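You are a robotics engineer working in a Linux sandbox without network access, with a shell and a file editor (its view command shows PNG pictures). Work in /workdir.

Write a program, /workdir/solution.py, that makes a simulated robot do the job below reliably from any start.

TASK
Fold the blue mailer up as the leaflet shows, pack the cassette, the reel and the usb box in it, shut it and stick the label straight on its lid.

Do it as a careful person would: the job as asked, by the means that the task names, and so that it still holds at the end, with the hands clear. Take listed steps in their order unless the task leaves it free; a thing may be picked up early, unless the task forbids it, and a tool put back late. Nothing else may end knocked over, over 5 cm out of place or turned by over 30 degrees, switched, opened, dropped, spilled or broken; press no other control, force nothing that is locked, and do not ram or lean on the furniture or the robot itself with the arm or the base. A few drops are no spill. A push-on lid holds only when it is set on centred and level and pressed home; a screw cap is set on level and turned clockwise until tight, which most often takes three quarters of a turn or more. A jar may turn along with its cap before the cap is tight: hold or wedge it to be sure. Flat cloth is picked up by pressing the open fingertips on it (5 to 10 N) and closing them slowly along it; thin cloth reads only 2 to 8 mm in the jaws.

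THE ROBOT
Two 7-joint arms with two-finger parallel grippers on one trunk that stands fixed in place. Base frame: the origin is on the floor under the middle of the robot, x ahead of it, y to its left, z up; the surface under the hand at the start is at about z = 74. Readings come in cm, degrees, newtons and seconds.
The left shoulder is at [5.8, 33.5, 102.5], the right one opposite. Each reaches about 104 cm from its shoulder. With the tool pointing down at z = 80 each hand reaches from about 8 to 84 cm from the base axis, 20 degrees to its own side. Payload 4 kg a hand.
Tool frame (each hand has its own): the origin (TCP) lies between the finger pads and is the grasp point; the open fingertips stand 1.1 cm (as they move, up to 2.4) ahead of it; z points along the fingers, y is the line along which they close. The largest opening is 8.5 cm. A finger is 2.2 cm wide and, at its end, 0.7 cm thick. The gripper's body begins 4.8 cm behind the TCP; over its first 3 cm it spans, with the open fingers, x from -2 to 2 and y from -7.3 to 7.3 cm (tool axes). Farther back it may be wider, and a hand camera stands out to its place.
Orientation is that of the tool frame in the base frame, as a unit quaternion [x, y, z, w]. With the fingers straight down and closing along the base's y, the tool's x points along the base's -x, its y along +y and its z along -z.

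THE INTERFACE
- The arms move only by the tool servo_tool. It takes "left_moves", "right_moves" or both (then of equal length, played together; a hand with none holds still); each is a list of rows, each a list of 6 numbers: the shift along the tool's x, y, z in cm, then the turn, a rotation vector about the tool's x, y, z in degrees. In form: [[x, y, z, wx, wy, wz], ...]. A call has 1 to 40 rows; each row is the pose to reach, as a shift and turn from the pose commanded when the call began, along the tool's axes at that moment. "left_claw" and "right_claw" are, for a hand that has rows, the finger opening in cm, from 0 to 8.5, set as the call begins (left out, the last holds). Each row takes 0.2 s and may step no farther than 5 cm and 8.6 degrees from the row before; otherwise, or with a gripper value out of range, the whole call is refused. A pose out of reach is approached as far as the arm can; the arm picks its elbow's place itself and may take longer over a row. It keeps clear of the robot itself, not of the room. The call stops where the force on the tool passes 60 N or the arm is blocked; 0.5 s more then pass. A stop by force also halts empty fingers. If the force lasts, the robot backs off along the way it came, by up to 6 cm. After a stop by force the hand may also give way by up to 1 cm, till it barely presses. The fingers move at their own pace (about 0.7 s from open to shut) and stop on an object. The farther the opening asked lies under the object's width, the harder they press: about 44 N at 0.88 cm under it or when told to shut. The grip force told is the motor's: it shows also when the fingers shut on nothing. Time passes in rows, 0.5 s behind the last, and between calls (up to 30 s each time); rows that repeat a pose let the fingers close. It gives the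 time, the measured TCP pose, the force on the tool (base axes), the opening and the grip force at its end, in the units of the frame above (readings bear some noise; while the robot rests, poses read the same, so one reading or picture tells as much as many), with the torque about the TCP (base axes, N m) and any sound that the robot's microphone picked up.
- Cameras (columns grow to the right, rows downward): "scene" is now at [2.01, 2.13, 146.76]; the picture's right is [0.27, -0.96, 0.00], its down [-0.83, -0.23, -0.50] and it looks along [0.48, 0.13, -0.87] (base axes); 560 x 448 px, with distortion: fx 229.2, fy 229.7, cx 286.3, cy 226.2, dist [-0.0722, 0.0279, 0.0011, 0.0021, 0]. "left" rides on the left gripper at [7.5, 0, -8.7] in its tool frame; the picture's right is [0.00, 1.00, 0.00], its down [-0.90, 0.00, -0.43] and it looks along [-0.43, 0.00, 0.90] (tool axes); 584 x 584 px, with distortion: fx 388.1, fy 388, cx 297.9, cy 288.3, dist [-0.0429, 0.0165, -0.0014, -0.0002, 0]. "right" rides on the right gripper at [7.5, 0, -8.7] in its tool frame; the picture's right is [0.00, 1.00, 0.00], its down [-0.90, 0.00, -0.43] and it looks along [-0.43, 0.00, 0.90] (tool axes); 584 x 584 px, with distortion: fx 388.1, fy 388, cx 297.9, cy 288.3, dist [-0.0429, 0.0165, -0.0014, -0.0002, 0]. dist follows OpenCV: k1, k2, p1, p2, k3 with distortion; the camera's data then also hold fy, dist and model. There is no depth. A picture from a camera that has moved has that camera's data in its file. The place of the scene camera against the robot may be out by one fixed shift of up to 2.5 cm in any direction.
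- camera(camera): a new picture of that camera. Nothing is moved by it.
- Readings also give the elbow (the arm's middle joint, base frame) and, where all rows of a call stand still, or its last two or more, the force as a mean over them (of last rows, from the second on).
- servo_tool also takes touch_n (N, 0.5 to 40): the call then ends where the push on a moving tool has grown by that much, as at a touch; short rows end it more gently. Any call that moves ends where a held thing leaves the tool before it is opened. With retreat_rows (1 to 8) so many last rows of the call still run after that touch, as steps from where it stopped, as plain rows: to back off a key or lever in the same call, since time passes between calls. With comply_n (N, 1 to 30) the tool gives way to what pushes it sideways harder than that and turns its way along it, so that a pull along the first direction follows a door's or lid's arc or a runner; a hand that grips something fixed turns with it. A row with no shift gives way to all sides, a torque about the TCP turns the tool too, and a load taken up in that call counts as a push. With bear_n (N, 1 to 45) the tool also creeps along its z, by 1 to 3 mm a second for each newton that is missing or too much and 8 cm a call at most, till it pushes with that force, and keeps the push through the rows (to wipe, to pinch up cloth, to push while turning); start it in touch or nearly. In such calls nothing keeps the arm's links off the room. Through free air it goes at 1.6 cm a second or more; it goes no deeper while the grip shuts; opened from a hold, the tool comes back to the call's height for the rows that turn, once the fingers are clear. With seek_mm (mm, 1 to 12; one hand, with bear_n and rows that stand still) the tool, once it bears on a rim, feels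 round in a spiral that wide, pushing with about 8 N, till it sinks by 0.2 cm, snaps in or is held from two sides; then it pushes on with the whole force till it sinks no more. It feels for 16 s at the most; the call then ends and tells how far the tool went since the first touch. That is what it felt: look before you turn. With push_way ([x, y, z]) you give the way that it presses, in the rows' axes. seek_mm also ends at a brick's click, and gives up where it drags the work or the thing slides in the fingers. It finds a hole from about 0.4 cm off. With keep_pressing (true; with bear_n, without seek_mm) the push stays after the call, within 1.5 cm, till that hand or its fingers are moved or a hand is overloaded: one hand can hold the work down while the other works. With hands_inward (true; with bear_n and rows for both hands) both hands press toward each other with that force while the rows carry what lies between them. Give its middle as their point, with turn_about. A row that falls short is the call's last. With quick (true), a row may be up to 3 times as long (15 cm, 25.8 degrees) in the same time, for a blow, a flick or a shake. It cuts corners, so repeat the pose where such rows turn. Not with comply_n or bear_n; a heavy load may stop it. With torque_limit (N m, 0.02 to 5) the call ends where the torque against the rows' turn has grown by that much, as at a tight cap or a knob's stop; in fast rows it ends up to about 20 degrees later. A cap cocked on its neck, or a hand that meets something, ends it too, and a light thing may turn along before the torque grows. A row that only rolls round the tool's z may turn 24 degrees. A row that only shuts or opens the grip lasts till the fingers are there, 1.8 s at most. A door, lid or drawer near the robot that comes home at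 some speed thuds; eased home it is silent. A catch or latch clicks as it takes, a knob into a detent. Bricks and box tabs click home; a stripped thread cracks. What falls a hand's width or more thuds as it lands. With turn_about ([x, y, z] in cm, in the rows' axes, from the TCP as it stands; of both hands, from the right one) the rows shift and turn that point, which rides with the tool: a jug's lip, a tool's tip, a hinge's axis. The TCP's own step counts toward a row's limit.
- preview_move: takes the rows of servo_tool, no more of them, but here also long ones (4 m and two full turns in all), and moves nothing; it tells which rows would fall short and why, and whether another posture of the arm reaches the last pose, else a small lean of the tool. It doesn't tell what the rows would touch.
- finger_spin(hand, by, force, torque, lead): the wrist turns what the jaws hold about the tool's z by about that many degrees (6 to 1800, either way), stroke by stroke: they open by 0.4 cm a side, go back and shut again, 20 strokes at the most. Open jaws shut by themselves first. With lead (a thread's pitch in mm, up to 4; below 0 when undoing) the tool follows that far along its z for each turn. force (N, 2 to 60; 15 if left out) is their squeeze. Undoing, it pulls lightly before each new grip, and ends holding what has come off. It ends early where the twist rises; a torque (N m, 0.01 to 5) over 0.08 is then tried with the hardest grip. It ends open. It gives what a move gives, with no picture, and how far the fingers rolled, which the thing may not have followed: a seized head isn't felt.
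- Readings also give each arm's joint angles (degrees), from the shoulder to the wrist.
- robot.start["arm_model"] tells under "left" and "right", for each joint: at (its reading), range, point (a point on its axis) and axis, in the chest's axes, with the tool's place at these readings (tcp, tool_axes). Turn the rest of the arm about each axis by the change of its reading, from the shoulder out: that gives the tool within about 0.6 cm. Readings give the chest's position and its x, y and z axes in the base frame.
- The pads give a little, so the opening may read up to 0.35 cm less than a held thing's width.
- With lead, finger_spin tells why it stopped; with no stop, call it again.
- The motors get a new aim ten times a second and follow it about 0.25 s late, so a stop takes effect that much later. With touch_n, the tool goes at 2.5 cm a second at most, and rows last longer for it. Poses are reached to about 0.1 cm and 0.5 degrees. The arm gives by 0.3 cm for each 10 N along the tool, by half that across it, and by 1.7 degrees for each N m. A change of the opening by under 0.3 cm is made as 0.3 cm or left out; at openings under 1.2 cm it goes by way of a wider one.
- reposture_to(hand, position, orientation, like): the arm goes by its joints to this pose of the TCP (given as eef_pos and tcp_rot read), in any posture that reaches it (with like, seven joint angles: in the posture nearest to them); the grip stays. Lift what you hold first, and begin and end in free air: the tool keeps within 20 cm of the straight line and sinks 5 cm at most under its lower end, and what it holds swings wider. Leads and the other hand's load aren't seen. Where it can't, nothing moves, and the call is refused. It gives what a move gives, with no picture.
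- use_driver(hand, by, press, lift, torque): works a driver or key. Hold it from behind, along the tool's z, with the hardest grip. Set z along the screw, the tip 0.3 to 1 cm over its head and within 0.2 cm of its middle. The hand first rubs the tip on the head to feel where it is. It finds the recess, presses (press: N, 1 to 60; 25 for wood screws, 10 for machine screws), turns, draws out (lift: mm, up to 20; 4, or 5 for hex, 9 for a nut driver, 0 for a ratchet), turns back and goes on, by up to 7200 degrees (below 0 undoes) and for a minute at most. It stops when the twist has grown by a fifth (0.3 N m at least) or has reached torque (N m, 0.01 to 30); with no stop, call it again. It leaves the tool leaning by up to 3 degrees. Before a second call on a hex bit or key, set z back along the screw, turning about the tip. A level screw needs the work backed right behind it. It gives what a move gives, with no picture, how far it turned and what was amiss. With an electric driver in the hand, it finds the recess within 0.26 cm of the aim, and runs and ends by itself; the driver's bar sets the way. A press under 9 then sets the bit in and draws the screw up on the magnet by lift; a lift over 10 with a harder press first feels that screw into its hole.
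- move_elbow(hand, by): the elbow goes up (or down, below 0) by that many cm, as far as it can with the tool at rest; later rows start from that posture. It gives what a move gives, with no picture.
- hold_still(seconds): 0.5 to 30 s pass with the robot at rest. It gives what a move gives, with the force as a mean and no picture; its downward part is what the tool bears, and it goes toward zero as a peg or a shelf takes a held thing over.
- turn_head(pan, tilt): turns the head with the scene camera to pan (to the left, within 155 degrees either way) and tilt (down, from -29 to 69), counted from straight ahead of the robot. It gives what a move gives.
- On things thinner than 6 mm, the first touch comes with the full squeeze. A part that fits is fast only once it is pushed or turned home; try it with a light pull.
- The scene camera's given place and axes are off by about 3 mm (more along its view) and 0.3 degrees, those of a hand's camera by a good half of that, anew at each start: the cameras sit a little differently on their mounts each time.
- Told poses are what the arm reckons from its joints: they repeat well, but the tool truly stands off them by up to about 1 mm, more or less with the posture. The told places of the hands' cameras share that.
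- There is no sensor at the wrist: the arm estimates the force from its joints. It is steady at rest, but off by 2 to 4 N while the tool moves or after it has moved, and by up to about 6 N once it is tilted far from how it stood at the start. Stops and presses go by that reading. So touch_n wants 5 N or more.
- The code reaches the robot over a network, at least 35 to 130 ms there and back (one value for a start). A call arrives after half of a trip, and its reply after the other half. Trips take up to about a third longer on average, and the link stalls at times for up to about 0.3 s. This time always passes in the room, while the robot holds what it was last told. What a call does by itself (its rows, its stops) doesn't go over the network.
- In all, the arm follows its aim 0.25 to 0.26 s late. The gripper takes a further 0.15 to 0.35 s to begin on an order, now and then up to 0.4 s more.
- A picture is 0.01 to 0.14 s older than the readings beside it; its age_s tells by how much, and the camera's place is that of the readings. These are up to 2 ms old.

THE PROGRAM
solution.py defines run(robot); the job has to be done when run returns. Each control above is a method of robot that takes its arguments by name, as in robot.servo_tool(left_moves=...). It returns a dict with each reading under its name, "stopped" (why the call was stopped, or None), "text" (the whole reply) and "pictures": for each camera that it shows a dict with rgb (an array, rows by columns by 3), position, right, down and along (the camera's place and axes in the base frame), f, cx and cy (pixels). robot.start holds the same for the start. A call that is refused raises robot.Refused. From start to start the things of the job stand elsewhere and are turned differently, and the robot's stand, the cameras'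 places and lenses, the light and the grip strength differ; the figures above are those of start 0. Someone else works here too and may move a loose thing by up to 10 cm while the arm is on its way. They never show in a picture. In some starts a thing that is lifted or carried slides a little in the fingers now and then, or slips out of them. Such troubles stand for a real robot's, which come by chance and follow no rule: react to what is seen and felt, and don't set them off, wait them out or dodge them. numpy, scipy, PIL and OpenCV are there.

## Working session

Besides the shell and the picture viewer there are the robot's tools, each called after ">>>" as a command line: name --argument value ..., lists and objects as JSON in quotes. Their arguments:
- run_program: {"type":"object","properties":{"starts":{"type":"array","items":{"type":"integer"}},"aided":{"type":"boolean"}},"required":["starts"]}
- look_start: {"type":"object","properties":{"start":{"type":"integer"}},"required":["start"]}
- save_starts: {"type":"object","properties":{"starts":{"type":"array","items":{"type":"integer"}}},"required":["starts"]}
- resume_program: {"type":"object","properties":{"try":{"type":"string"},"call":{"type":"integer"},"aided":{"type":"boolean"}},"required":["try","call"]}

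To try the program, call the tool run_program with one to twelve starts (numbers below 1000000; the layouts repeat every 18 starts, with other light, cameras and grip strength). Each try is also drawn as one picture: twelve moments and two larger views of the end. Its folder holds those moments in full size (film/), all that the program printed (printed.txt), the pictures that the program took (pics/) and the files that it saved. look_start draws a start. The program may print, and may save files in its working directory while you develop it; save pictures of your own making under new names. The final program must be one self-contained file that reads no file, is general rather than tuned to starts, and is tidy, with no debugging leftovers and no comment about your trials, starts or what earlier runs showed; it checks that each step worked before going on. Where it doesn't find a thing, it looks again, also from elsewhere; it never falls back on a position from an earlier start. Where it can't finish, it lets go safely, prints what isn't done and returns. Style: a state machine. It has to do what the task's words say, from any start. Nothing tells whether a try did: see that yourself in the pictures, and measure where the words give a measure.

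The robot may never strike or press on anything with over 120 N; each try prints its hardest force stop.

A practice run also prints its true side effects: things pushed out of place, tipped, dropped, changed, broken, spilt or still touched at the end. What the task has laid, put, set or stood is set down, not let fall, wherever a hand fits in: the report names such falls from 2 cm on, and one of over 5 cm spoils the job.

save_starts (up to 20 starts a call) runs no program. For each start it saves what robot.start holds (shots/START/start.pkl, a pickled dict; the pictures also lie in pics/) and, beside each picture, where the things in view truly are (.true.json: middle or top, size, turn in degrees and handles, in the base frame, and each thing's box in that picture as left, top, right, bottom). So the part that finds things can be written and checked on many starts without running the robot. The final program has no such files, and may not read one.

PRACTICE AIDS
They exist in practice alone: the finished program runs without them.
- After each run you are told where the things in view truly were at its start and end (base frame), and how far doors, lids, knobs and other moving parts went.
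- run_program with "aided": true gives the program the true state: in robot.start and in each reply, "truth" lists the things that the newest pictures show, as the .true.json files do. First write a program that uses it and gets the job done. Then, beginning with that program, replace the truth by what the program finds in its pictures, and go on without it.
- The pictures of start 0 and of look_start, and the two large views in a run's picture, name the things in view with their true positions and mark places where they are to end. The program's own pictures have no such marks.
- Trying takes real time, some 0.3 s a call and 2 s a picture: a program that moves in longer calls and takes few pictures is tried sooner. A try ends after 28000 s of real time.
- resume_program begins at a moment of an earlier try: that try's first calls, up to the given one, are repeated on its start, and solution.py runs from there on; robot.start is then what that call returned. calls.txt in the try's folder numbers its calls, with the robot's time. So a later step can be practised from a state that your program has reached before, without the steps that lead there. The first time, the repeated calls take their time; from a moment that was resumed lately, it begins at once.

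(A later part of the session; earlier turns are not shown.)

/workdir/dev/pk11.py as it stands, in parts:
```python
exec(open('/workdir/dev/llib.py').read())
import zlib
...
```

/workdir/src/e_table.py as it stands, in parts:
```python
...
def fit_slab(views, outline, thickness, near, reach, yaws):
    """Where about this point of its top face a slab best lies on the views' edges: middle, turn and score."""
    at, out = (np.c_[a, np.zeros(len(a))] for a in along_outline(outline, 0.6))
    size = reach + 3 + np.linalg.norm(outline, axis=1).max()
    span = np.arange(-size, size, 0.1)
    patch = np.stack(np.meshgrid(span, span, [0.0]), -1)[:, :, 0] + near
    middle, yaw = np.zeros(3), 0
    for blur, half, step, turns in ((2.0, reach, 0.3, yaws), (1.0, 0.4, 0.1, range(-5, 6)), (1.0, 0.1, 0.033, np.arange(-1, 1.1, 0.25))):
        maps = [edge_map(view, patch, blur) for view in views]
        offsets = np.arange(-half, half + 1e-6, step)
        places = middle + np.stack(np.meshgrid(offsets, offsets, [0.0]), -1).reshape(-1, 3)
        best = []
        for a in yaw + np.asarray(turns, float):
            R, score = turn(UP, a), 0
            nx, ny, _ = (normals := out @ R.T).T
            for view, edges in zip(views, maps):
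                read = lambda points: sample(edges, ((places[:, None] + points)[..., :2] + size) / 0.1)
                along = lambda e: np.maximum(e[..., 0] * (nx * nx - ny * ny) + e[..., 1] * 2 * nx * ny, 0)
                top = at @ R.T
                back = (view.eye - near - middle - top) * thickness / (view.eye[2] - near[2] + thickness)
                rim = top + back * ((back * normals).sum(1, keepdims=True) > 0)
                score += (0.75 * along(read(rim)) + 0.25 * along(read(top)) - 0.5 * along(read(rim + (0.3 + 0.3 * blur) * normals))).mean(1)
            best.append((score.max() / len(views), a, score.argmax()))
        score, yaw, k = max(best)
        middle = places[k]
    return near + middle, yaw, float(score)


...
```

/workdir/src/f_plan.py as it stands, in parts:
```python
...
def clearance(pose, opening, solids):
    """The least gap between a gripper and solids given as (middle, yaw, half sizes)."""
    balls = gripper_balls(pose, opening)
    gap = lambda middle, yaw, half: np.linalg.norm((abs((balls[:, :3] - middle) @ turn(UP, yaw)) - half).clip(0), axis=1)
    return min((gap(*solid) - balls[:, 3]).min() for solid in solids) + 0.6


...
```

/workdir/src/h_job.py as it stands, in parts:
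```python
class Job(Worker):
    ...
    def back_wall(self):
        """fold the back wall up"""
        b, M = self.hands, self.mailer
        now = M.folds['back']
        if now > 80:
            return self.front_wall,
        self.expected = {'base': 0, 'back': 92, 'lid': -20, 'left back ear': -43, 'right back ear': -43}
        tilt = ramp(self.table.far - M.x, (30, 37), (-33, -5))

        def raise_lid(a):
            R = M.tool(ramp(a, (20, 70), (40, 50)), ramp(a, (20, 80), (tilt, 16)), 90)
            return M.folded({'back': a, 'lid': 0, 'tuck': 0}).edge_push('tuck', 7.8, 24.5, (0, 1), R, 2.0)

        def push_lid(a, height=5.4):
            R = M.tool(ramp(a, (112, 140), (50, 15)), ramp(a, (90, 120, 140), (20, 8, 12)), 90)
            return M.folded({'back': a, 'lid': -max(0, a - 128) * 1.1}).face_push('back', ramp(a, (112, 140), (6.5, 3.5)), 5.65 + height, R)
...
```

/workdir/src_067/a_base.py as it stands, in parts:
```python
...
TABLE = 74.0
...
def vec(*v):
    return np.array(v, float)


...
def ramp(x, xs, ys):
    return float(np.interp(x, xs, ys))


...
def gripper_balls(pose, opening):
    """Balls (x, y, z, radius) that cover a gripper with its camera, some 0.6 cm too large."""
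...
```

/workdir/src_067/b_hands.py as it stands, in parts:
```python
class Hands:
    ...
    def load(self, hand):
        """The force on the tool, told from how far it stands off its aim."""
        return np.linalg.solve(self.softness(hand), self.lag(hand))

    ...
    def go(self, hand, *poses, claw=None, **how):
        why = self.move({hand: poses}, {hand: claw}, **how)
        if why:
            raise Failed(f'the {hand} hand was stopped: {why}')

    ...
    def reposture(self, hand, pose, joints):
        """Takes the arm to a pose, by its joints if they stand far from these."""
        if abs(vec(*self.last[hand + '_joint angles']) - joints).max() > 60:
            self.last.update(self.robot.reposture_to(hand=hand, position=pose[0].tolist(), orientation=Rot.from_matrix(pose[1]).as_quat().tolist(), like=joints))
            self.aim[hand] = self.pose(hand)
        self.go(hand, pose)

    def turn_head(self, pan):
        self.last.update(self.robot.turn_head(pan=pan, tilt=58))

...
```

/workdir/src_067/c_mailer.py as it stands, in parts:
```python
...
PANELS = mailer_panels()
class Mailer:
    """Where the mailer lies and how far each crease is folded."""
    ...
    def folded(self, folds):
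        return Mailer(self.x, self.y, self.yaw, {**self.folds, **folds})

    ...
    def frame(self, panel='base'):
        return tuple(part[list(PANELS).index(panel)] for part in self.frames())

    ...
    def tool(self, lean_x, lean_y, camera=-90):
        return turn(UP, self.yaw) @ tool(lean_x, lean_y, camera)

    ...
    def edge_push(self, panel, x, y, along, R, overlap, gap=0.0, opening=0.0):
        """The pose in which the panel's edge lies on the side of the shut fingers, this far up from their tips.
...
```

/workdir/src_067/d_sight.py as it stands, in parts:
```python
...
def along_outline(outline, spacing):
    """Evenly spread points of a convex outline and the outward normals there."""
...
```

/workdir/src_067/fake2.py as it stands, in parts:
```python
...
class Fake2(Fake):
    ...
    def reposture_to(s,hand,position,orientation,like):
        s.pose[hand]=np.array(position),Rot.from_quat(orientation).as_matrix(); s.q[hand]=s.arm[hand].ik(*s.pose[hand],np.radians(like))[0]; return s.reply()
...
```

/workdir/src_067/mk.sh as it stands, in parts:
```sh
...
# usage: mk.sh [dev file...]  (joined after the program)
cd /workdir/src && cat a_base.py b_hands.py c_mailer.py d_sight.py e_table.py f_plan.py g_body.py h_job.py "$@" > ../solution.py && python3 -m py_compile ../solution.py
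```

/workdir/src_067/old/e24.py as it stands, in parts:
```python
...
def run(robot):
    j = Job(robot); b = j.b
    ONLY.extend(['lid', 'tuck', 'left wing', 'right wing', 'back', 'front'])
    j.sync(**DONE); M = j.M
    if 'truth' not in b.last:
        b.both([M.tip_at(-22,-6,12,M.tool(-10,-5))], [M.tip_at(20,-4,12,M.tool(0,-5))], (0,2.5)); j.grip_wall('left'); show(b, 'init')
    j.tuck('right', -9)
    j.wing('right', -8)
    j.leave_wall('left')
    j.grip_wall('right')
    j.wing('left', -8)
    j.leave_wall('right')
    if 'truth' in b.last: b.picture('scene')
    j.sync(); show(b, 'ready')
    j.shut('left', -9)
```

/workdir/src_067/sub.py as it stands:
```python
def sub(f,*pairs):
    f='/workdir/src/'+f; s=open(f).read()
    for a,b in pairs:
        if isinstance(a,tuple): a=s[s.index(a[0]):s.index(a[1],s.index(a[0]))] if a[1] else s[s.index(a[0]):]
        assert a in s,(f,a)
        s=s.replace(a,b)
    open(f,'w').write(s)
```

```bash
cd /workdir; sed -i 's/(1.0, 0.4, 0.1, range(-5, 6))/(1.0, min(reach, 0.9), 0.1, range(-5, 6))/' src/e_table.py; awk '/^STATE [0-9]+ shut/{p=1} /^STATE [0-9]+ lay_label/{p=0} p' runs/067_start78/log.txt | sed -E 's/ +/ /g; s/<[a-z_]+:[0-9]+//' | cut -c1-210 | head -90
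```

```text
STATE 48 shut call 335 t 759
 339 766s shut:1602 r[52.3,-2.4,96.0]F[1,0,2]w4.68g0 | lid=-10 tuck=68 
 340 767s shut:1603 r[51.9,-2.3,93.0]F[-0,-0,4]w4.68g0 | tuck=105 
 341 770s shut:1604 r[44.2,-1.4,88.8]F[3,1,5]w4.75g3 | lid=34 
 342 776s shut:1605 l[55.2,-2.0,78.2]F[-2,0,-0]w0.00g28 | 
 343 777s shut:1606 l[53.7,-1.8,78.3]F[1,-1,1]w0.00g28 | 
 344 778s shut:1608 r[43.9,-1.3,87.8]F[-2,1,4]w4.75g2 | lid=41 tuck=107 
 345 779s shut:1608 r[43.6,-1.2,86.3]F[-2,0,7]w4.79g3 | lid=50 tuck=115 BM@46.0,-1.2,74.1,-92.0t0 cassette@46.0,-3.0,75.1,9.0t0 reel@45.5,-3.3,76.7,-38.0t0 UB@45.0,3.7,75.1,-171.0t0 
 346 779s shut:1608 r[43.4,-1.1,85.6]F[-4,1,7]w4.90g4 | lid=55 
 347 780s shut:1608 r[43.2,-1.1,85.1]F[-3,2,6]w4.90g4 | lid=58 
 348 781s shut:1608 r[43.1,-1.1,84.7]F[-6,3,8]w4.82g5 | lid=62 
 349 782s shut:1608 r[43.0,-1.1,84.3]F[-3,2,8]w4.82g4 | lid=66 
 350 783s shut:1609 r[41.4,-1.0,84.4]F[0,-1,2]w5.80g1 | lid=64 tuck=106 BM@45.2,-1.3,74.1,-95.0t0 cassette@45.1,-3.1,75.1,6.0t0 reel@44.6,-3.3,76.7,-41.0t0 UB@44.5,3.7,75.1,-174.0t0 
 351 784s shut:1610 r[41.2,-1.0,84.2]F[0,-2,5]w5.80g1 | lid=68 
 352 785s shut:1611 r[40.6,-0.9,83.5]F[1,1,3]w6.98g0 | lid=72 tuck=103 
 353 788s shut:1612 r[40.7,-0.9,81.9]F[2,-0,9]w7.16g6 | lid=81 tuck=98 BM@43.2,-1.1,74.1,-95.0t0 cassette@43.2,-3.0,75.1,6.0t0 reel@42.7,-3.2,76.7,-41.0t0 UB@42.5,3.8,75.1,-174.0t0 
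 354 794s shut:1613 r[40.7,-0.9,81.8]F[2,-0,8]w7.24g4 | 
 355 796s shut:1615 r[40.6,-1.1,87.3]F[-1,1,1]w7.09g0 | stopped in row 3 (right hand): the held thing left the tool; the commanded pose is now the measured one 
 356 798s shut:1615 l[53.5,-1.8,78.2]F[-0,-1,1]w0.00g28 r[39.4,-10.9,94.2]F[1,0,2]w7.06g0 | 
 357 802s shut:1616 l[48.3,18.3,96.6]F[-1,0,-1]w0.00g28 | 
 358 804s look:976 l[42.7,13.5,99.1]F[-1,1,-1]w0.00g28 r[42.7,-16.6,99.1]F[0,-3,0]w0.00g28 | 
LOOK 359 43.0,-1.4,265.1 lid=81 tuck=102 LW=106 RW=109 cpu4.0 || off 0.08,0.17,-0.1 tuck-4 LW-3 RW-7
STATE 49 shut call 358 t 804
 362 813s shut:1602 r[39.0,-1.1,85.7]F[0,1,2]w4.68g0 | 
 363 814s shut:1603 r[40.1,-1.1,83.0]F[0,-0,2]w4.75g0 | LW=104 BM@45.3,-1.3,74.1,-95.0t0 UB@44.6,3.6,75.1,-174.0t0 
 364 815s shut:1604 r[40.1,-1.1,82.8]F[-1,-0,6]w4.72g2 | 
 365 820s shut:1605 l[52.5,-1.5,78.2]F[3,-1,3]w0.00g28 | BM@44.8,-1.2,74.1,-95.0t0 UB@44.2,3.7,75.1,-174.0t0 
 366 822s shut:1606 l[51.4,-1.2,78.3]F[11,-3,1]w0.00g25 r[39.6,-0.9,82.7]F[-9,1,6]w4.82g4 | BM@43.8,-1.0,74.1,-95.0t0 UB@43.2,3.9,75.1,-174.0t0 
 367 822s shut:1608 r[41.2,-1.3,87.6]F[-0,-0,3]w4.68g0 | LW=102 BM@42.6,-1.1,74.1,-93.0t0 UB@42.0,3.8,75.1,-172.0t0 stopped in row 2 (right hand): the held thing left the tool; the commanded pose is now the mea
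 368 823s shut:1608 l[50.7,-1.3,78.2]F[-1,-0,-1]w0.00g28 r[41.1,-1.2,87.5]F[0,-1,1]w4.68g0 | 
 369 824s shut:1608 r[40.9,-1.2,86.2]F[2,-1,1]w4.68g0 | 
 370 825s shut:1608 r[40.8,-1.2,85.4]F[-0,-2,3]w4.68g0 | 
 371 826s shut:1608 r[40.6,-1.2,85.1]F[-0,-0,6]w4.68g0 | 
 372 826s shut:1608 r[40.3,-1.1,84.8]F[-3,-1,7]w4.79g2 | 
 373 827s shut:1608 r[40.2,-1.0,84.4]F[-3,-0,9]w4.90g1 | 
 374 828s shut:1609 r[38.5,-0.9,84.4]F[2,1,5]w5.98g0 | BM@40.4,-1.2,74.1,-98.0t0 UB@40.2,3.6,75.1,-177.0t0 
 375 829s shut:1610 r[38.4,-1.0,84.1]F[1,0,4]w6.01g0 | BM@40.1,-1.2,74.1,-97.0t0 UB@39.9,3.6,75.1,-176.0t0 
 376 831s shut:1611 r[37.9,-0.9,83.6]F[0,0,4]w7.16g0 | BM@39.3,-1.1,74.2,-97.0t0 UB@39.1,3.7,75.1,-176.0t0 
 377 833s shut:1612 r[38.2,-0.9,82.6]F[4,-5,24]w7.34g11 | BM@39.0,-1.1,74.1,-97.0t0 UB@38.7,3.7,75.1,-176.0t0 
 378 840s shut:1613 r[38.2,-0.9,82.6]F[5,-4,23]w7.31g10 | LW=106 lid=83 UB@38.7,3.4,75.1,-176.0t0 
 379 841s shut:1615 r[37.7,-2.3,88.2]F[-0,1,4]w7.99g0 | BM@38.5,-1.1,74.1,-97.0t0 UB@38.2,3.3,75.1,-176.0t0 stopped in row 3 (right hand): the held thing left the tool; the commanded pose is now the measured on
 380 842s shut:1615 l[50.7,-1.3,78.2]F[-1,-0,0]w0.00g28 r[36.9,-10.9,94.3]F[-0,0,2]w6.98g0 | 
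 381 846s shut:1616 l[44.7,18.6,96.7]F[-0,0,-1]w0.00g29 | 
 382 850s look:976 l[41.1,13.8,99.3]F[-2,1,-1]w0.00g28 r[41.0,-16.5,99.1]F[0,-3,2]w0.00g28 | 
LOOK 383 38.4,-1.3,263.1 lid=81 tuck=102 LW=106 RW=109 cpu2.5 || off 0.08,0.17,0.1 tuck-6 RW-7
STATE 50 shut call 382 t 850
 386 857s shut:1602 r[34.5,-0.8,85.7]F[-1,1,2]w4.68g0 | 
 387 858s shut:1603 r[35.5,-0.9,83.0]F[-3,0,5]w4.97g0 | LW=108 tuck=96 BM@40.5,-1.3,74.1,-96.0t0 UB@40.3,2.9,75.1,-176.0t0 
 388 859s shut:1604 r[35.5,-0.9,82.7]F[-0,-1,4]w4.72g0 | 
 389 864s shut:1605 l[47.7,-1.7,78.2]F[1,-1,2]w0.00g28 | BM@40.0,-1.2,74.1,-96.0t0 UB@39.8,3.0,75.1,-176.0t0 
 390 866s shut:1606 l[46.8,-1.4,78.3]F[8,-2,2]w0.00g25 r[35.0,-0.7,82.6]F[-9,0,4]w4.79g5 | BM@39.2,-1.0,74.2,-96.0t0 UB@39.0,3.2,75.1,-176.0t0 
 391 866s shut:1608 r[36.4,-1.1,87.6]F[0,2,2]w4.68g0 | LW=102 lid=80 tuck=98 BM@37.9,-1.0,74.1,-98.0t0 UB@38.2,3.2,75.1,-177.0t0 
 392 867s shut:1608 r[36.3,-1.0,86.3]F[-1,1,2]w4.68g0 | 
 393 868s shut:1608 r[36.3,-1.0,85.5]F[0,-1,3]w4.68g0 | 
 394 869s shut:1608 r[36.1,-0.9,85.0]F[-0,-1,3]w4.68g0 | lid=82 
 395 870s shut:1608 r[35.9,-1.0,84.6]F[0,-0,4]w4.68g0 | lid=85 tuck=94 
 396 871s shut:1608 r[35.8,-1.0,84.2]F[0,2,4]w4.68g0 | lid=87 tuck=92 
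 397 872s shut:1609 r[34.0,-0.8,84.3]F[0,-1,4]w5.76g0 | 
 398 873s shut:1610 r[33.8,-0.7,84.0]F[0,-1,2]w5.76g0 | 
 399 874s shut:1611 r[33.3,-0.7,83.6]F[0,0,1]w7.09g0 | 
 400 876s shut:1612 r[33.4,-0.6,81.9]F[1,0,11]w7.20g4 | lid=92 tuck=88 
 401 883s shut:1613 r[33.4,-0.6,81.9]F[1,0,11]w7.20g4 | 
 402 885s shut:1615 r[32.0,-10.6,94.2]F[0,-0,1]w7.09g0 | 
 403 889s shut:1616 l[40.8,18.6,96.6]F[-1,0,-2]w0.00g28 | 
 404 892s look:976 l[38.8,13.8,99.4]F[-0,-1,-0]w0.00g28 r[38.6,-16.7,99.1]F[1,-0,2]w0.00g26 | 
LOOK 405 37.9,-1.3,262.4 lid=91 tuck=100 LW=106 RW=108 cpu2.9 || off 0.03,0.23,-0.1 tuck-12 LW-5 RW-6 BAD
STATE 51 shut call 404 t 892
STATE 52 fetch_label call 404 t 892
 408 896s go_home:964 l[38.8,13.8,99.4]F[-0,-1,-0]w0.00g28 r[38.6,-16.7,99.1]F[1,-1,1]w0.00g25 | 
 409 898s go_home:966 l[46.1,35.0,104.0]F[0,1,-1]w0.00g28 | 
 410 reposture_to REFUSED it found no way there; nothing moved
FAILED it found no way there; nothing moved
STATE 53 recover call 409 t 898
 411 898s back_off:1156 l[46.1,35.0,104.0]F[0,2,-1]w0.00g28 | 
 412 899s back_off:1158 l[46.1,35.0,104.0]F[-0,2,-1]w0.00g28 | 
 413 900s back_off:1156 r[38.5,-16.6,100.0]F[-0,-3,-0]w0.00g26 | 
 414 902s back_off:1158 r[42.0,-16.6,100.0]F[-0,-3,1]w0.00g26 | 
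 415 903s back_off:1156 l[46.1,35.0,104.0]F[0,2,-1]w0.00g28 | 
 416 904s back_off:1158 l[46.1,35.0,104.0]F[0,2,-1]w0.00g28 | 
 417 904s back_off:1156 r[42.0,-16.6,100.0]F[-0,-3,1]w0.00g25 | 
 418 905s back_off:1158 r[42.0,-16.6,100.0]F[-0,-3,1]w0.00g25 | 
 419 906s go_home:964 l[46.1,35.0,104.0]F[0,2,-1]w0.00g28 r[42.0,-16.6,100.0]F[-0,-3,1]w0.00g25 | 
 420 906s go_home:966 l[46.0,35.0,104.0]F[-0,2,-1]w0.00g28 | 
 421 911s go_home:966 r[46.0,-35.0,104.1]F[1,0,2]w0.00g26 | 
 422 912s go_home:966 r[46.0,-34.9,104.0]F[-1,2,2]w0.00g25 | 
 423 914s look:976 l[38.6,13.8,99.2]F[-0,2,-0]w0.00g28 r[38.5,-16.7,99.0]F[0,-1,3]w0.00g26 | 
LOOK 424 37.8,-1.3,262.3 lid=92 tuck=100 LW=106 RW=108 cpu0.7 || off 0.05,0.23,-0.1 tuck-12 LW-5 RW-6 BAD
STATE 54 fetch_label call 423 t 914
 427 915s go_home:964 l[38.6,13.9,99.2]F[-0,2,0]w0.00g28 r[38.6,-16.7,99.0]F[0,-1,3]w0.00g26 | 
 428 917s go_home:966 l[46.0,35.0,104.0]F[-1,1,-1]w0.00g28 | 
```

```bash
cd /workdir; for d in runs/067_start{72,73,75,77,81,84} runs/061_start{48,56}; do echo == $d; awk '/^STATE [0-9]+ shut/{p=1} /^STATE [0-9]+ fetch_label/{p=0} p' $d/log.txt | sed -E 's/ +/ /g; s/<[a-z_]+:[0-9]+//; s/ (cassette|reel|UB)@[^ ]*//g; s/^ [0-9]+ [0-9]+s shut://' | grep -E "^(16|15|LOOK)" | sed -n '8,14p;19p' | cut -c1-130; done; grep -h "^LOOK" runs/067_start78/log.txt | sed -n '/^LOOK 336/p'
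```

```text
== runs/067_start72
1608 r[44.7,-8.4,85.6]F[-3,2,7]w4.99g5 | lid=53 
1608 r[44.6,-8.4,85.1]F[-4,1,8]w5.06g6 | lid=57 
1608 r[44.4,-8.4,84.8]F[-4,1,8]w4.96g5 | lid=60 
1608 r[44.4,-8.4,84.3]F[-3,2,7]w4.96g5 | lid=64 
1609 r[42.6,-8.6,84.3]F[1,2,1]w5.79g0 | front=90 lid=61 tuck=106 BM@46.1,-8.2,74.1,-88.0t0 
1610 r[42.6,-8.5,84.2]F[0,1,2]w5.82g1 | lid=66 
1611 r[42.0,-8.6,83.6]F[1,1,-0]w7.04g0 | tuck=104 
LOOK 396 45.6,-8.3,-87.8 lid=92 tuck=85 LW=103 RW=102 cpu3.7 || off -0.00,0.11,-0.0 tuck+3
== runs/067_start73
1608 r[44.3,-19.9,85.6]F[-4,-2,3]w4.92g7 | lid=54 
1608 r[44.1,-19.8,85.2]F[-5,0,5]w4.92g6 | lid=58 
1608 r[43.9,-19.8,84.7]F[-4,-1,6]w4.88g6 | lid=61 
1608 r[43.9,-19.8,84.4]F[-2,0,5]w4.88g6 | lid=65 
1609 r[42.3,-19.9,84.4]F[1,-2,2]w5.83g1 | tuck=106 lid=60 LT=91 BM@45.8,-19.7,74.1,-89.0t0 
1610 r[42.1,-19.7,84.2]F[2,1,5]w5.88g1 | front=89 lid=65 
1611 r[41.5,-19.8,83.6]F[1,-1,-1]w7.08g1 | lid=67 BM@45.3,-19.6,74.1,-89.0t0 
LOOK 492 45.2,-19.7,-88.8 lid=91 tuck=93 LW=103 RW=102 cpu3.4 || off 0.09,0.02,0.1 tuck-5
== runs/067_start75
1608 r[44.6,-8.3,85.7]F[-4,-1,9]w4.86g6 | lid=53 
1608 r[44.3,-8.3,85.2]F[-3,-0,8]w4.83g5 | lid=57 
1608 r[44.2,-8.3,84.8]F[-4,-0,8]w4.83g4 | lid=60 
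1608 r[44.1,-8.3,84.3]F[-3,1,7]w4.79g4 | lid=64 
1609 r[42.4,-8.4,84.4]F[2,0,4]w5.81g1 | lid=62 tuck=106 BM@46.2,-8.3,74.1,-91.0t0 
1610 r[42.3,-8.4,84.2]F[1,1,5]w5.81g1 | front=89 lid=66 
1611 r[41.8,-8.3,83.6]F[0,-0,0]w7.03g1 | lid=68 tuck=104 
LOOK 364 45.8,-8.3,-91.0 lid=92 tuck=94 LW=102 RW=100 cpu3.6 || off 0.10,0.02,0.2 tuck-6
== runs/067_start77
1608 r[44.6,-19.2,85.7]F[-4,1,6]w4.96g7 | lid=53 
1608 r[44.4,-19.2,85.2]F[-4,-0,8]w4.96g6 | lid=57 
1608 r[44.2,-19.2,84.8]F[-4,-0,6]w4.92g5 | lid=60 
1608 r[44.1,-19.2,84.4]F[-5,-0,7]w4.92g5 | lid=64 
1609 r[42.5,-19.3,84.5]F[0,0,3]w5.80g1 | lid=61 tuck=106 BM@45.9,-19.1,74.1,-90.0t0 
1610 r[42.4,-19.2,84.3]F[1,0,4]w5.80g2 | lid=66 
1611 r[41.8,-19.3,83.6]F[2,0,1]w7.04g0 | 
LOOK 372 45.4,-19.3,-89.7 lid=92 tuck=85 LW=101 RW=101 cpu3.7 || off 0.03,0.14,-0.1 tuck+3
== runs/067_start81
1608 r[44.5,-8.7,85.7]F[-7,1,6]w4.87g6 | lid=52 
1608 r[44.3,-8.6,85.3]F[-6,1,7]w4.87g5 | lid=56 
1608 r[44.1,-8.7,84.8]F[-7,1,7]w4.87g5 | lid=60 
1608 r[44.1,-8.7,84.5]F[-7,0,7]w4.84g5 | lid=63 
1609 r[42.4,-8.6,84.5]F[-0,1,0]w5.83g1 | front=90 lid=60 tuck=106 BM@46.0,-8.8,74.1,-93.0t0 
1610 r[42.2,-8.6,84.3]F[-0,1,3]w5.83g1 | lid=65 
1611 r[41.7,-8.7,83.6]F[-1,1,-0]w7.05g0 | 
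LOOK 372 45.6,-8.8,-92.7 lid=91 tuck=110 LW=100 RW=103 cpu3.8 || off 0.08,0.01,-0.1 tuck-21 BAD
== runs/067_start84
1608 r[41.7,-2.2,86.3]F[-0,1,2]w4.76g2 | lid=49 tuck=115 
1608 r[41.6,-2.2,85.6]F[-4,-0,5]w4.91g5 | lid=54 
1608 r[41.4,-2.2,85.1]F[-3,1,4]w4.91g4 | lid=57 
1608 r[41.3,-2.2,84.8]F[-3,0,4]w4.89g4 | lid=61 
1608 r[41.2,-2.2,84.3]F[-4,-0,6]w4.89g4 | lid=64 
1609 r[39.5,-2.3,84.3]F[0,-0,0]w5.84g0 | lid=63 tuck=106 BM@43.1,-2.2,74.1,-90.0t0 
1610 r[39.3,-2.3,84.2]F[0,-0,2]w5.88g2 | lid=67 
1616 l[43.8,17.8,96.6]F[-2,-1,2]w0.00g18 | 
== runs/061_start48
1589 l[49.3,-16.2,87.2]F[-1,1,1]w0.00g31 | left hand out of reach, approached as far as the arm can: row 21 (row 21: the arm would
== runs/061_start56
1592 r[43.4,-10.0,85.5]F[-4,-2,7]w4.97g8 | lid=54 
1592 r[43.2,-10.0,85.1]F[-4,-2,7]w4.89g6 | lid=58 
1592 r[43.1,-10.0,84.7]F[-3,-1,7]w4.81g5 | lid=62 
1592 r[43.0,-10.0,84.3]F[-4,-0,7]w4.81g5 | lid=65 
1593 r[41.3,-10.1,84.3]F[1,-1,2]w5.89g0 | lid=63 tuck=106 BM@45.2,-10.2,74.1,-87.0t0 
1594 r[41.2,-10.2,84.2]F[0,0,5]w5.91g1 | lid=67 
1595 r[40.8,-10.3,83.6]F[3,-0,5]w7.05g1 | 
LOOK 392 44.9,-10.1,-86.8 lid=92 tuck=85 LW=104 RW=103 cpu3.0 || off -0.02,-0.05,-0.2 tuck+4
LOOK 336 45.8,-1.6,263.2 lid=-13 tuck=59 LW=104 RW=105 cpu3.0  || off 0.08,0.23,0.0 tuck+3 RW-3
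```

```bash
cd /workdir; awk '/^STATE [0-9]+ pack/{p=1} /^STATE [0-9]+ shut/{p=0} p' runs/067_start78/log.txt | sed -E 's/ +/ /g; s/<[a-z_]+:[0-9]+//' | grep -E "UB@|^LOOK" | sed -E 's/ (cassette|reel)@[^ ]*//g' | cut -c1-170 | head -16; python3 - <<'E'
import pickle,glob
for d in sorted(glob.glob('/workdir/runs/067*')+glob.glob('/workdir/runs/061*')):
    T=pickle.load(open(d+'/dev.pkl','rb'))['T']
    print(d[-2:],[int((T[n]['yaw']-T['blue mailer']['yaw'])%180-90) for n in ('usb box','cassette') if n in T],end=' ')
E
echo; grep -E "^(STATE|LOOK|FAILED)" runs/067_start84/log.txt | awk '/back_wall/{p=1} /front_wall/{p=0} p' | cut -c1-150
```

```text
 252 584s pack:1508 r[46.0,0.6,85.1]F[-1,-0,2]w4.07g18 | UB@46.1,0.5,83.3,174.0t0 
 253 588s set_down:1065 r[46.3,0.6,76.9]F[0,0,1]w4.07g18 | UB@46.5,0.5,75.1,174.0t0 
 257 594s pack:1515 r[46.7,-1.0,77.4]F[0,-0,2]w0.00g27 | BM@45.9,-1.1,74.1,-96.0t0 UB@46.9,3.1,75.1,172.0t0 
LOOK 260 45.9,-1.3,263.5 lid=-13 cpu0.7 || off 0.08,0.24,0.2 
LOOK 273 45.9,-1.3,263.4 lid=-13 cpu0.7 || off 0.07,0.23,0.2 
LOOK 286 45.9,-1.3,263.5 lid=-13 cpu0.7 || off 0.08,0.23,0.2 
LOOK 301 45.9,-1.4,263.5 lid=-12 tuck=60 cpu2.6 || off 0.03,0.23,0.1 
 309 700s wing:1568 r[50.1,-10.6,88.2]F[-1,-4,1]w2.45g2 | lid=-7 RW=142 BM@46.0,-1.0,74.2,-96.0t0 UB@46.9,3.3,75.1,173.0t0 stopped in row 2 (right hand): the held thing l
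 312 708s wing:1569 l[43.9,8.2,79.4]F[-3,8,-2]w0.97g23 r[50.5,-9.8,88.2]F[1,-10,2]w1.55g10 | BM@45.8,-1.1,74.3,-96.0t1 UB@46.8,3.2,75.2,172.0t1 
 313 710s wing:1571 r[49.8,-10.0,88.2]F[3,-4,1]w2.52g2 | lid=-5 RW=157 BM@45.8,-1.4,74.3,-97.0t0 UB@46.8,2.8,75.2,172.0t0 
LOOK 319 45.9,-1.6,263.4 lid=-13 tuck=60 RW=105 cpu3.0 || off 0.01,0.18,0.3 tuck+3 RW-3
 325 738s wing:1565 l[51.9,7.5,88.0]F[0,3,-2]w5.65g0 | LW=115 lid=-7 UB@47.0,2.7,75.3,172.0t1 
 327 740s wing:1568 l[51.9,6.1,88.2]F[1,5,2]w2.41g2 | LW=152 lid=-6 UB@46.9,2.6,75.3,172.0t1 
 330 749s wing:1571 l[51.8,5.9,88.2]F[1,2,-1]w2.45g1 | LW=159 BM@45.7,-1.4,74.3,-96.0t1 UB@46.7,2.9,75.3,173.0t1 
 331 750s wing:1571 l[51.7,6.6,88.1]F[-0,0,-1]w4.00g0 | LW=132 lid=-11 UB@46.9,2.8,75.1,172.0t0 
LOOK 336 45.8,-1.6,263.2 lid=-13 tuck=59 LW=104 RW=105 cpu3.0 || off 0.08,0.23,0.0 tuck+3 RW-3
48 [-24, -5] 49 [-1, -1] 50 [-55, -15] 51 [-2, 88] 52 [24, -66] 53 [29, 28] 56 [0, 1] 61 [0, 0] 62 [-66, 24] 64 [1, 1] 72 [88, 1] 73 [0, 0] 75 [-1, 0] 76 [-90, 1] 77 [1, 1] 78 [11, 14] 81 [-2, 0] 83 [-1, 0] 84 [0, 0] 86 [-1, -1] 87 [0, 1] 89 [-1, 0] 
STATE 9 back_wall call 87 t 165
LOOK 100 44.4,-2.6,272.0 base=9 front=24 back=10 lid=-1 LBE=-1 RBE=1 cpu3.9  || off 0.00,0.21,0.1 
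STATE 10 back_wall call 99 t 211
LOOK 112 44.5,-2.5,273.9 base=11 front=23 back=12 lid=1 LBE=-1 RBE=1 cpu3.5  || off 0.04,0.19,-0.2 
STATE 11 back_wall call 111 t 258
LOOK 124 44.5,-2.3,275.9 base=2 front=24 back=10 lid=-2 LBE=-1 cpu4.0  || off -0.06,0.18,0.0 
STATE 12 back_wall call 123 t 306
LOOK 136 44.7,-2.1,278.2 base=3 front=24 back=15 lid=-1 LBE=-2 cpu3.8  || off -0.05,0.19,0.0 
STATE 13 back_wall call 135 t 355
LOOK 148 44.2,-2.2,276.6 front=24 back=94 lid=-22 LBE=-44 RBE=-46 cpu4.0  || off -0.05,0.20,0.3 
STATE 14 back_wall call 147 t 408
```

```bash
cd /workdir; awk '/^STATE 8 /{p=1} /^STATE 14 /{p=0} p' runs/067_start84/log.txt | sed -E 's/ +/ /g; s/<[a-z_]+:[0-9]+//' | grep -vE "look:|let_go" | cut -c1-170 | sed -n '1,8p;16,50p'; grep -n "b.go('right', \*sweep" solution.py; grep -c "^STATE .* back_wall" runs/06[17]*/log.txt | tr '\n' ' ' | sed 's/runs.//g; s/.log.txt//g'
```

```text
STATE 8 open_up call 87 t 165
STATE 9 back_wall call 87 t 165
 91 173s back_wall:1299 r[67.9,-16.2,76.7]F[-0,0,-1]w0.00g18 | 
 92 178s hold:1077 l[40.1,1.0,76.8]F[-2,-0,20]w0.00g12 | BM@44.1,-2.6,74.1,-90.0t0 
 93 185s back_wall:1305 l[40.1,1.0,76.7]F[-2,1,21]w0.00g12 r[45.8,-6.1,78.1]F[-0,-0,-0]w0.00g18 | back=10 BM@44.3,-2.4,74.1,-88.0t0 
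 94 188s back_wall:1306 l[40.1,1.0,76.7]F[-2,1,21]w0.00g11 | 
 95 189s back_wall:1307 l[40.1,1.0,76.7]F[-2,1,21]w0.00g12 r[44.0,-6.2,77.3]F[-0,1,-1]w0.00g18 | 
 96 199s back_wall:1308 l[40.1,1.0,76.7]F[-2,1,21]w0.00g12 | 
 107 237s back_wall:1307 l[40.1,1.0,76.7]F[-1,1,24]w0.00g12 r[44.2,-6.0,77.4]F[1,-0,-1]w0.00g18 | 
 108 246s back_wall:1308 l[40.1,1.0,76.7]F[-1,0,24]w0.00g12 | 
 109 253s back_wall:1310 l[40.1,1.0,76.7]F[-1,0,25]w0.00g12 r[45.2,-24.9,93.6]F[-1,-0,-0]w0.00g18 | 
LOOK 112 44.5,-2.5,273.9 base=11 front=23 back=12 lid=1 LBE=-1 RBE=1 cpu3.5 || off 0.04,0.19,-0.2 
STATE 11 back_wall call 111 t 258
 115 269s back_wall:1299 r[68.9,-14.2,76.6]F[-0,-1,0]w0.00g18 | lid=0 
 116 273s hold:1077 l[40.2,1.0,76.7]F[-2,0,27]w0.00g12 | BM@44.4,-2.3,74.1,-86.0t0 
 117 280s back_wall:1305 l[40.2,1.0,76.7]F[-2,2,28]w0.00g13 r[46.2,-5.7,78.2]F[1,1,-0]w0.00g17 | back=9 BM@44.5,-2.1,74.1,-84.0t0 
 118 283s back_wall:1306 l[40.2,1.0,76.7]F[-2,2,28]w0.00g12 | 
 119 285s back_wall:1307 l[40.2,1.0,76.7]F[-2,2,28]w0.00g12 r[44.5,-5.9,77.3]F[1,0,0]w0.00g18 | 
 120 294s back_wall:1308 l[40.2,1.0,76.7]F[-2,2,28]w0.00g12 | 
 121 301s back_wall:1310 l[40.2,1.0,76.7]F[-2,2,29]w0.00g12 r[46.0,-24.6,93.7]F[1,1,-1]w0.00g18 | 
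LOOK 124 44.5,-2.3,275.9 base=2 front=24 back=10 lid=-2 LBE=-1 cpu4.0 || off -0.06,0.18,0.0 
STATE 12 back_wall call 123 t 306
 127 317s back_wall:1299 r[68.5,-14.1,76.5]F[-2,1,-1]w0.00g17 | 
 128 321s hold:1077 l[40.0,1.0,76.7]F[-3,1,27]w0.00g12 | BM@44.4,-2.1,74.1,-84.0t0 
 129 328s back_wall:1305 l[40.0,1.1,76.7]F[-4,2,27]w0.00g12 r[46.3,-5.5,78.1]F[-1,-0,0]w0.00g18 | back=14 BM@44.6,-1.9,74.1,-82.0t0 UB@54.7,-27.9,74.8,-93.0t0 
 130 332s back_wall:1306 l[40.0,1.1,76.7]F[-4,2,27]w0.00g12 | 
 131 334s back_wall:1307 l[40.0,1.1,76.7]F[-4,2,27]w0.00g12 r[44.6,-5.7,77.4]F[0,-0,0]w0.00g18 | 
 132 343s back_wall:1308 l[40.0,1.1,76.7]F[-4,2,27]w0.00g12 | 
 133 350s back_wall:1310 l[40.0,1.1,76.7]F[-4,2,28]w0.00g12 r[46.9,-24.5,93.6]F[1,1,-1]w0.00g18 | 
LOOK 136 44.7,-2.1,278.2 base=3 front=24 back=15 lid=-1 LBE=-2 cpu3.8 || off -0.05,0.19,0.0 
STATE 13 back_wall call 135 t 355
 139 365s back_wall:1299 r[70.1,-12.0,77.5]F[-1,-1,1]w0.00g18 | 
 140 375s hold:1077 l[40.0,1.0,76.8]F[-3,1,24]w0.00g12 | BM@44.6,-1.9,74.1,-82.0t0 
 141 381s back_wall:1305 l[40.1,1.0,76.8]F[-3,1,23]w0.00g13 r[47.9,-5.4,79.4]F[14,0,20]w0.00g12 | LBE=-24 RBE=-24 lid=-23 back=146 BM@44.7,-1.8,74.1,-80.0t0 
 142 385s back_wall:1306 l[40.1,1.0,76.8]F[-4,1,23]w0.00g12 r[47.6,-5.4,78.9]F[12,1,11]w0.00g18 | LBE=-51 RBE=-51 lid=-33 back=153 
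 143 386s back_wall:1307 l[39.8,0.9,76.8]F[-8,2,26]w0.00g12 r[46.3,-5.7,78.3]F[17,0,14]w0.00g18 | LBE=-75 RBE=-75 lid=-44 back=160 BM@44.1,-2.0,74.1,-83.0t0 
 144 395s back_wall:1308 l[39.8,0.9,76.8]F[-8,2,26]w0.00g13 r[46.2,-5.7,78.3]F[16,-1,14]w0.00g12 | LBE=-77 RBE=-77 
 145 402s back_wall:1310 l[39.8,0.9,76.8]F[-7,1,26]w0.00g12 r[47.9,-24.1,93.6]F[-0,0,-1]w0.00g18 | LBE=-44 lid=-21 back=94 
LOOK 148 44.2,-2.2,276.6 front=24 back=94 lid=-22 LBE=-44 RBE=-46 cpu4.0 || off -0.05,0.20,0.3 
1347:        b.go('right', *sweep, push_lid(94, 10), push_lid(102, 9), push_lid(110, 7), *map(push_lid, (116, 124, 130, 135, 140, 145, 150, 155, 160, 165)))
061_start48:2 061_start49:2 061_start50:2 061_start51:2 061_start52:2 061_start53:2 061_start56:2 061_start61:2 061_start62:2 061_start64:2 067_start72:2 067_start73:2 067_start75:2 067_start76:2 067_start77:2 067_start78:2 067_start81:2 067_start83:2 067_start84:6 067_start86:2 067_start87:2 067_start89:2 
```

```bash
cd /workdir; sed -n 6,32p src/c_mailer.py; sed -n 73,93p src/c_mailer.py; cat > /tmp/t.py <<'E'
exec(open('/workdir/dev/llib.py').read())
M=Mailer(44.1,-2.6,-90)
def gap(S,pose,panel):
    R,t=S.frame(panel); o=PANELS[panel][3]; at=np.vstack([along_outline(o,0.2)[0],o.mean(0)+(along_outline(o,0.3)[0]-o.mean(0))*0.6]); P=np.c_[at,np.full(len(at),.15)]@R.T+t; B=gripper_balls(pose,0)
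    d=np.linalg.norm(P[:,None]-B[:,:3],axis=2)-B[:,3]+0.6; return f'{d.min():.1f}#{d.min(0).argmin()}'
for tilt in -33,-20,-5:
  for ov in 2,3.4:
    out=[]
    for a in 7,13,19,31,43,55,67,79:
        R = M.tool(ramp(a, (20, 70), (40, 50)), ramp(a, (20, 80), (tilt, 16)), 90); S=M.folded({'back': a, 'lid': 0, 'tuck': 0})
        pose=S.edge_push('tuck', 7.8, 24.5, (0, 1), R, ov); out.append(gap(M.folded({'back':max(a,10)}),pose,'right wing'))
    print(tilt,ov,*out)
E
python3 /tmp/t.py; for d in runs/06[17]*; do awk '/^STATE [0-9]+ back_wall/{n++} n==1' $d/log.txt | grep -oE "BM@[^ ]*|^LOOK [0-9]+ [^ ]*" | tr '\n' ' ' | sed -E 's/BM@[-0-9.]+,[-0-9.]+,[-0-9.]+,//g; s/.0t[0-9]//g; s/LOOK [0-9]+ [-0-9.]+,[-0-9.]+,/L/' ; echo -n "[${d: -2}] "; done
```

```text
def mailer_panels():
    """The blank as name: (parent, point on the crease, its axis, outline). X runs along the box, Y toward the lid."""
    def strip(x, y0, y1):
        return [(-x, y0), (x, y0), (x, y1), (-x, y1)]
    tuck = [(7.8, 23.06), (7.8, 26.6), (7.5, 27.75), (6.65, 28.6), (5.5, 28.9)]
    panels = {'base': (None, (0, 5.65), (-1, 0), strip(9.32, -5.65, 5.65)),
              'front': ('base', (0, -5.65), (-1, 0), strip(9.1, -12.12, -5.65)),
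              'back': ('base', (0, 5.65), (1, 0), strip(9.1, 5.65, 12.14)),
              'lid': ('back', (0, 12.14), (1, 0), strip(8.18, 12.14, 23.06)),
              'tuck': ('lid', (0, 23.06), (1, 0), tuck + [(-x, y) for x, y in tuck[::-1]])}
    ear = [(9.0, 6.0), (14.2, 6.0), (14.2, 10.35), (11.7, 11.75), (9.0, 11.9)]
    sides = {'outer': ('base', [(9.32, -5.8), (15.83, -5.8), (15.83, 5.8), (9.32, 5.8)]),
             'top': ('outer', [(15.83, -5.35), (16.5, -5.35), (16.5, 5.35), (15.83, 5.35)]),
             'inner': ('top', [(16.5, -5.33), (22.7, -5.05), (22.7, 5.05), (16.5, 5.33)]),
             'back ear': ('back', ear),
             'front ear': ('front', [(x, -y) for x, y in ear]),
             'wing': ('lid', [(8.18, 12.3), (9.6, 12.7), (11.0, 13.65), (12.4, 15.1), (13.75, 17.05), (13.75, 20.4), (8.18, 22.35)])}
    for hand, s in SIDE.items():
        for name, (parent, outline) in sides.items():
            panels[f'{hand} {name}'] = (f'{hand} {parent}' if parent in sides else parent, (s * outline[0][0], 0), (0, -s),
                                        [(s * x, y) for x, y in outline])
    return {name: (parent, vec(*at, CARD / 2), vec(*axis, 0), np.array(outline, float))
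            for name, (parent, at, axis, outline) in panels.items()}


PANELS = mailer_panels()

    def face_push(self, panel, x, y, R, gap=0.0, tip=None):
        """The pose in which the fingertips touch the panel's outer face at this point of the blank."""
        if tip is None:
            tip = corner(R, self.frame(panel)[0][:, 2])
        return self.point(x, y, -gap, panel) - R @ tip, R

    def edge_push(self, panel, x, y, along, R, overlap, gap=0.0, opening=0.0):
        """The pose in which the panel's edge lies on the side of the shut fingers, this far up from their tips.

        Where the tips would then pass through the panel, they touch its face instead."""
        P = self.frame(panel)[0]
        edge, inward, z = self.point(x, y, 0, panel), P[:, 2], R[:, 2]
        outward = P @ vec(along[1], -along[0], 0)
        toward = unit(np.cross(P @ vec(*along, 0), z))
        toward *= np.sign(toward @ (inward - outward))
        depth = z @ inward
        if depth > 0:
            z, toward = unit(z - depth * inward), inward
        p = edge + overlap * z - gap * toward - R @ corner(R, toward, opening)
        sunk = TABLE - 0.05 - (p + R @ corner(R, -UP, opening))[2]
        return p + max(sunk, 0) / R[2, 2] * R[:, 2], R
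-33 2 -0.8#8 0.2#8 0.9#7 2.2#7 2.2#6 1.8#5 1.3#5 1.2#5
-33 3.4 -0.8#8 0.1#8 0.7#8 1.8#7 1.8#7 1.6#6 1.1#6 1.0#6
-20 2 0.6#7 1.3#7 1.9#7 2.3#6 2.1#6 1.7#5 1.2#5 1.2#5
-20 3.4 0.6#7 1.0#2 1.7#2 1.9#7 1.8#7 1.5#6 1.0#6 1.0#6
-5 2 1.7#2 2.2#1 2.3#1 2.3#6 2.0#5 1.6#5 1.1#5 1.2#5
-5 3.4 1.7#2 2.0#2 2.1#7 2.0#7 1.7#6 1.3#6 0.9#6 1.1#6
-91 -89 -92 L268.0 [48] -88 -91 L268.4 [49] -91 -94 L266.0 [50] -87 -88 L271.5 [51] -90 -92 L268.0 [52] -90 -93 L266.7 [53] -89 -87 -89 -89 L-89.2 [56] -88 -90 L-90.4 [61] -92 -88 -91 L268.8 [62] -88 -91 L269.2 [64] -88 -90 L270.2 [72] -92 -94 L265.6 [73] -87 -89 L270.0 [75] -91 -87 -90 L269.7 [76] -87 -90 L269.9 [77] -88 -91 L269.0 [78] -87 -90 L270.0 [81] -88 -90 L-90.1 [83] -90 -88 -88 L272.0 [84] -91 -93 L266.3 [86] -87 -89 L270.7 [87] -90 -93 L267.0 [89] 
```

```bash
cd /workdir; cat > /tmp/t.py <<'E'
exec(open('/workdir/dev/llib.py').read())
def gap(S,B,panels):
    out=[]
    for panel in panels:
        R,t=S.frame(panel); o=PANELS[panel][3]; at=np.vstack([o.mean(0)+(along_outline(o,0.3)[0]-o.mean(0))*k for k in (1,.7,.4)]); P=np.c_[at,np.full(len(at),.15)]@R.T+t
        out.append((np.linalg.norm(P[:,None]-B[:,:3],axis=2)-B[:,3]+0.6).min())
    return min(out)
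for room in 29.6,33,37:
  M=Mailer(44.5,-2.6,-90); res=[]
  for cam in 90,110,125,140:
   for tilt in -33,-25,-18,-12,-5:
    for Y in 24.5,25.5:
      w=f=l=9
      for a in 7,13,19,31,43,55,67,79:
        R = M.tool(ramp(a, (20, 70), (40, 50)), ramp(a, (20, 80), (tilt, 16)), ramp(a,(30,70),(cam,90))); S=M.folded({'back': a, 'lid': 0, 'tuck': 0})
        pose=S.edge_push('tuck', 7.8, Y, (0, 1), R, ramp(a,(7,22),(2,3))); B=gripper_balls(pose,0); S2=M.folded({'back':max(a,10)})
        w=min(w,gap(S2,B,['right wing'])); l=min(l,gap(S2,B[[3,4,8,9]+list(range(10,len(B)))],['lid','tuck'])); f=min(f,clearance(pose,0,[(vec(M.x+room+5,0,TABLE),0,vec(5,200,11.5))]))
      res.append((round(min(w,f,l),1),cam,tilt,Y,round(w,1),round(f,1),round(l,1)))
  print(room,*[tuple(map(float,r)) for r in sorted(res)[::-1][:5]],'now',[tuple(map(float,r)) for r in res if r[1:4]==(90,{29.6:-33,33:-18,37:-5}[room],24.5)],sep='\n ')
E
python3 /tmp/t.py
```

```text
29.6
 (0.8, 140.0, -18.0, 25.5, 0.8, 1.3, 0.8)
 (0.8, 125.0, -18.0, 25.5, 0.8, 1.3, 0.8)
 (0.6, 140.0, -12.0, 25.5, 1.0, 0.6, 0.8)
 (0.5, 125.0, -12.0, 25.5, 1.1, 0.5, 0.8)
 (0.5, 110.0, -25.0, 25.5, 0.5, 1.3, 0.8)
 now
 [(-0.8, 90.0, -33.0, 24.5, -0.8, 2.1, 0.3)]
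33
 (0.8, 140.0, -5.0, 25.5, 1.3, 2.4, 0.8)
 (0.8, 140.0, -12.0, 25.5, 1.0, 3.9, 0.8)
 (0.8, 140.0, -18.0, 25.5, 0.8, 4.7, 0.8)
 (0.8, 125.0, -5.0, 25.5, 1.2, 0.9, 0.8)
 (0.8, 125.0, -12.0, 25.5, 1.1, 2.5, 0.8)
 now
 [(0.2, 90.0, -18.0, 24.5, 0.7, 1.6, 0.2)]
37
 (0.8, 140.0, -5.0, 25.5, 1.3, 5.9, 0.8)
 (0.8, 140.0, -12.0, 25.5, 1.0, 7.5, 0.8)
 (0.8, 140.0, -18.0, 25.5, 0.8, 8.7, 0.8)
 (0.8, 125.0, -5.0, 25.5, 1.2, 4.5, 0.8)
 (0.8, 125.0, -12.0, 25.5, 1.1, 6.1, 0.8)
 now
 [(0.2, 90.0, -5.0, 24.5, 1.0, 2.2, 0.2)]
```

```bash
cd /workdir/src; python3 - <<'E'
from sub import sub
sub('h_job.py',
("tilt = ramp(self.table.far - M.x, (30, 37), (-33, -5))","tilt = ramp(self.table.far - M.x, (30, 36), (-19, -8))"),
("""ramp(a, (20, 80), (tilt, 16)), 90)
            return M.folded({'back': a, 'lid': 0, 'tuck': 0}).edge_push('tuck', 7.8, 24.5, (0, 1), R, 2.0)""",
"""ramp(a, (20, 80), (tilt, 16)), ramp(a, (30, 70), (130, 90)))
            return M.folded({'back': a, 'lid': 0, 'tuck': 0}).edge_push('tuck', 7.8, 25.5, (0, 1), R, ramp(a - now, (0, 12), (2, 3)))"""))
sub('b_hands.py',
(("        if abs(vec(*self.last[hand + '_joint angles']) - joints).max() > 60:","    def turn_head"),
"""        for last in False, True:
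            if abs(vec(*self.last[hand + '_joint angles']) - joints).max() > 60:
                with suppress(self.robot.Refused):
                    self.last.update(self.robot.reposture_to(hand=hand, position=pose[0].tolist(), orientation=Rot.from_matrix(pose[1]).as_quat().tolist(), like=joints))
                    self.aim[hand] = self.pose(hand)
            self.go(hand, pose)

"""))
E
grep -n "reposture_to" /workdir/runs/0[46]*/log.txt | cut -c1-120; python3 - <<'E'
import pickle
for r,c in ('067_start78',409),('067_start78',421):
    J=pickle.load(open(f'/workdir/runs/{r}/dev.pkl','rb'))['joints']; print([j[2] for j in J if j[0]==c])
E
grep -B3 -A12 "reposture_to REF" /workdir/runs/067_start84/log.txt | cut -c1-150 | sed -n '1,5p;14,16p'
```

```text
/workdir/runs/067_start78/log.txt:394:  410 reposture_to REFUSED it found no way there; nothing moved
/workdir/runs/067_start84/log.txt:449:  473 reposture_to REFUSED it found no way there; nothing moved
[[-57.5, 51.6, -93.8, 113.8, 20.9, 51.9, 102.6]]
[[-13.7, 14.2, -13.6, 91.6, 3.2, 74.8, 129.6]]
  469 1113s finish:1713 l[41.6,-1.0,96.7]F[-2,1,3]w0.00g18 |   
  471 1114s go_home:964<finish:1715 l[41.6,-1.0,98.0]F[-2,-1,2]w0.00g18 r[40.9,-17.6,99.1]F[0,1,-0]w0.00g18 |   
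  472 1117s go_home:966<finish:1715 l[46.0,35.1,104.0]F[0,-2,2]w0.00g18 |   
  473 reposture_to REFUSED it found no way there; nothing moved
FAILED it found no way there; nothing moved
  481 1123s back_off:1158<recover:1722 l[46.0,35.0,104.0]F[0,-3,2]w0.00g18 |   
  482 1124s go_home:964<recover:1723 l[46.0,35.0,104.0]F[-0,-3,2]w0.00g18 r[42.0,-17.6,99.9]F[1,2,-1]w0.00g18 |   
  483 1125s go_home:966<recover:1723 l[46.0,34.9,104.0]F[-1,-1,0]w0.00g18 |   
```

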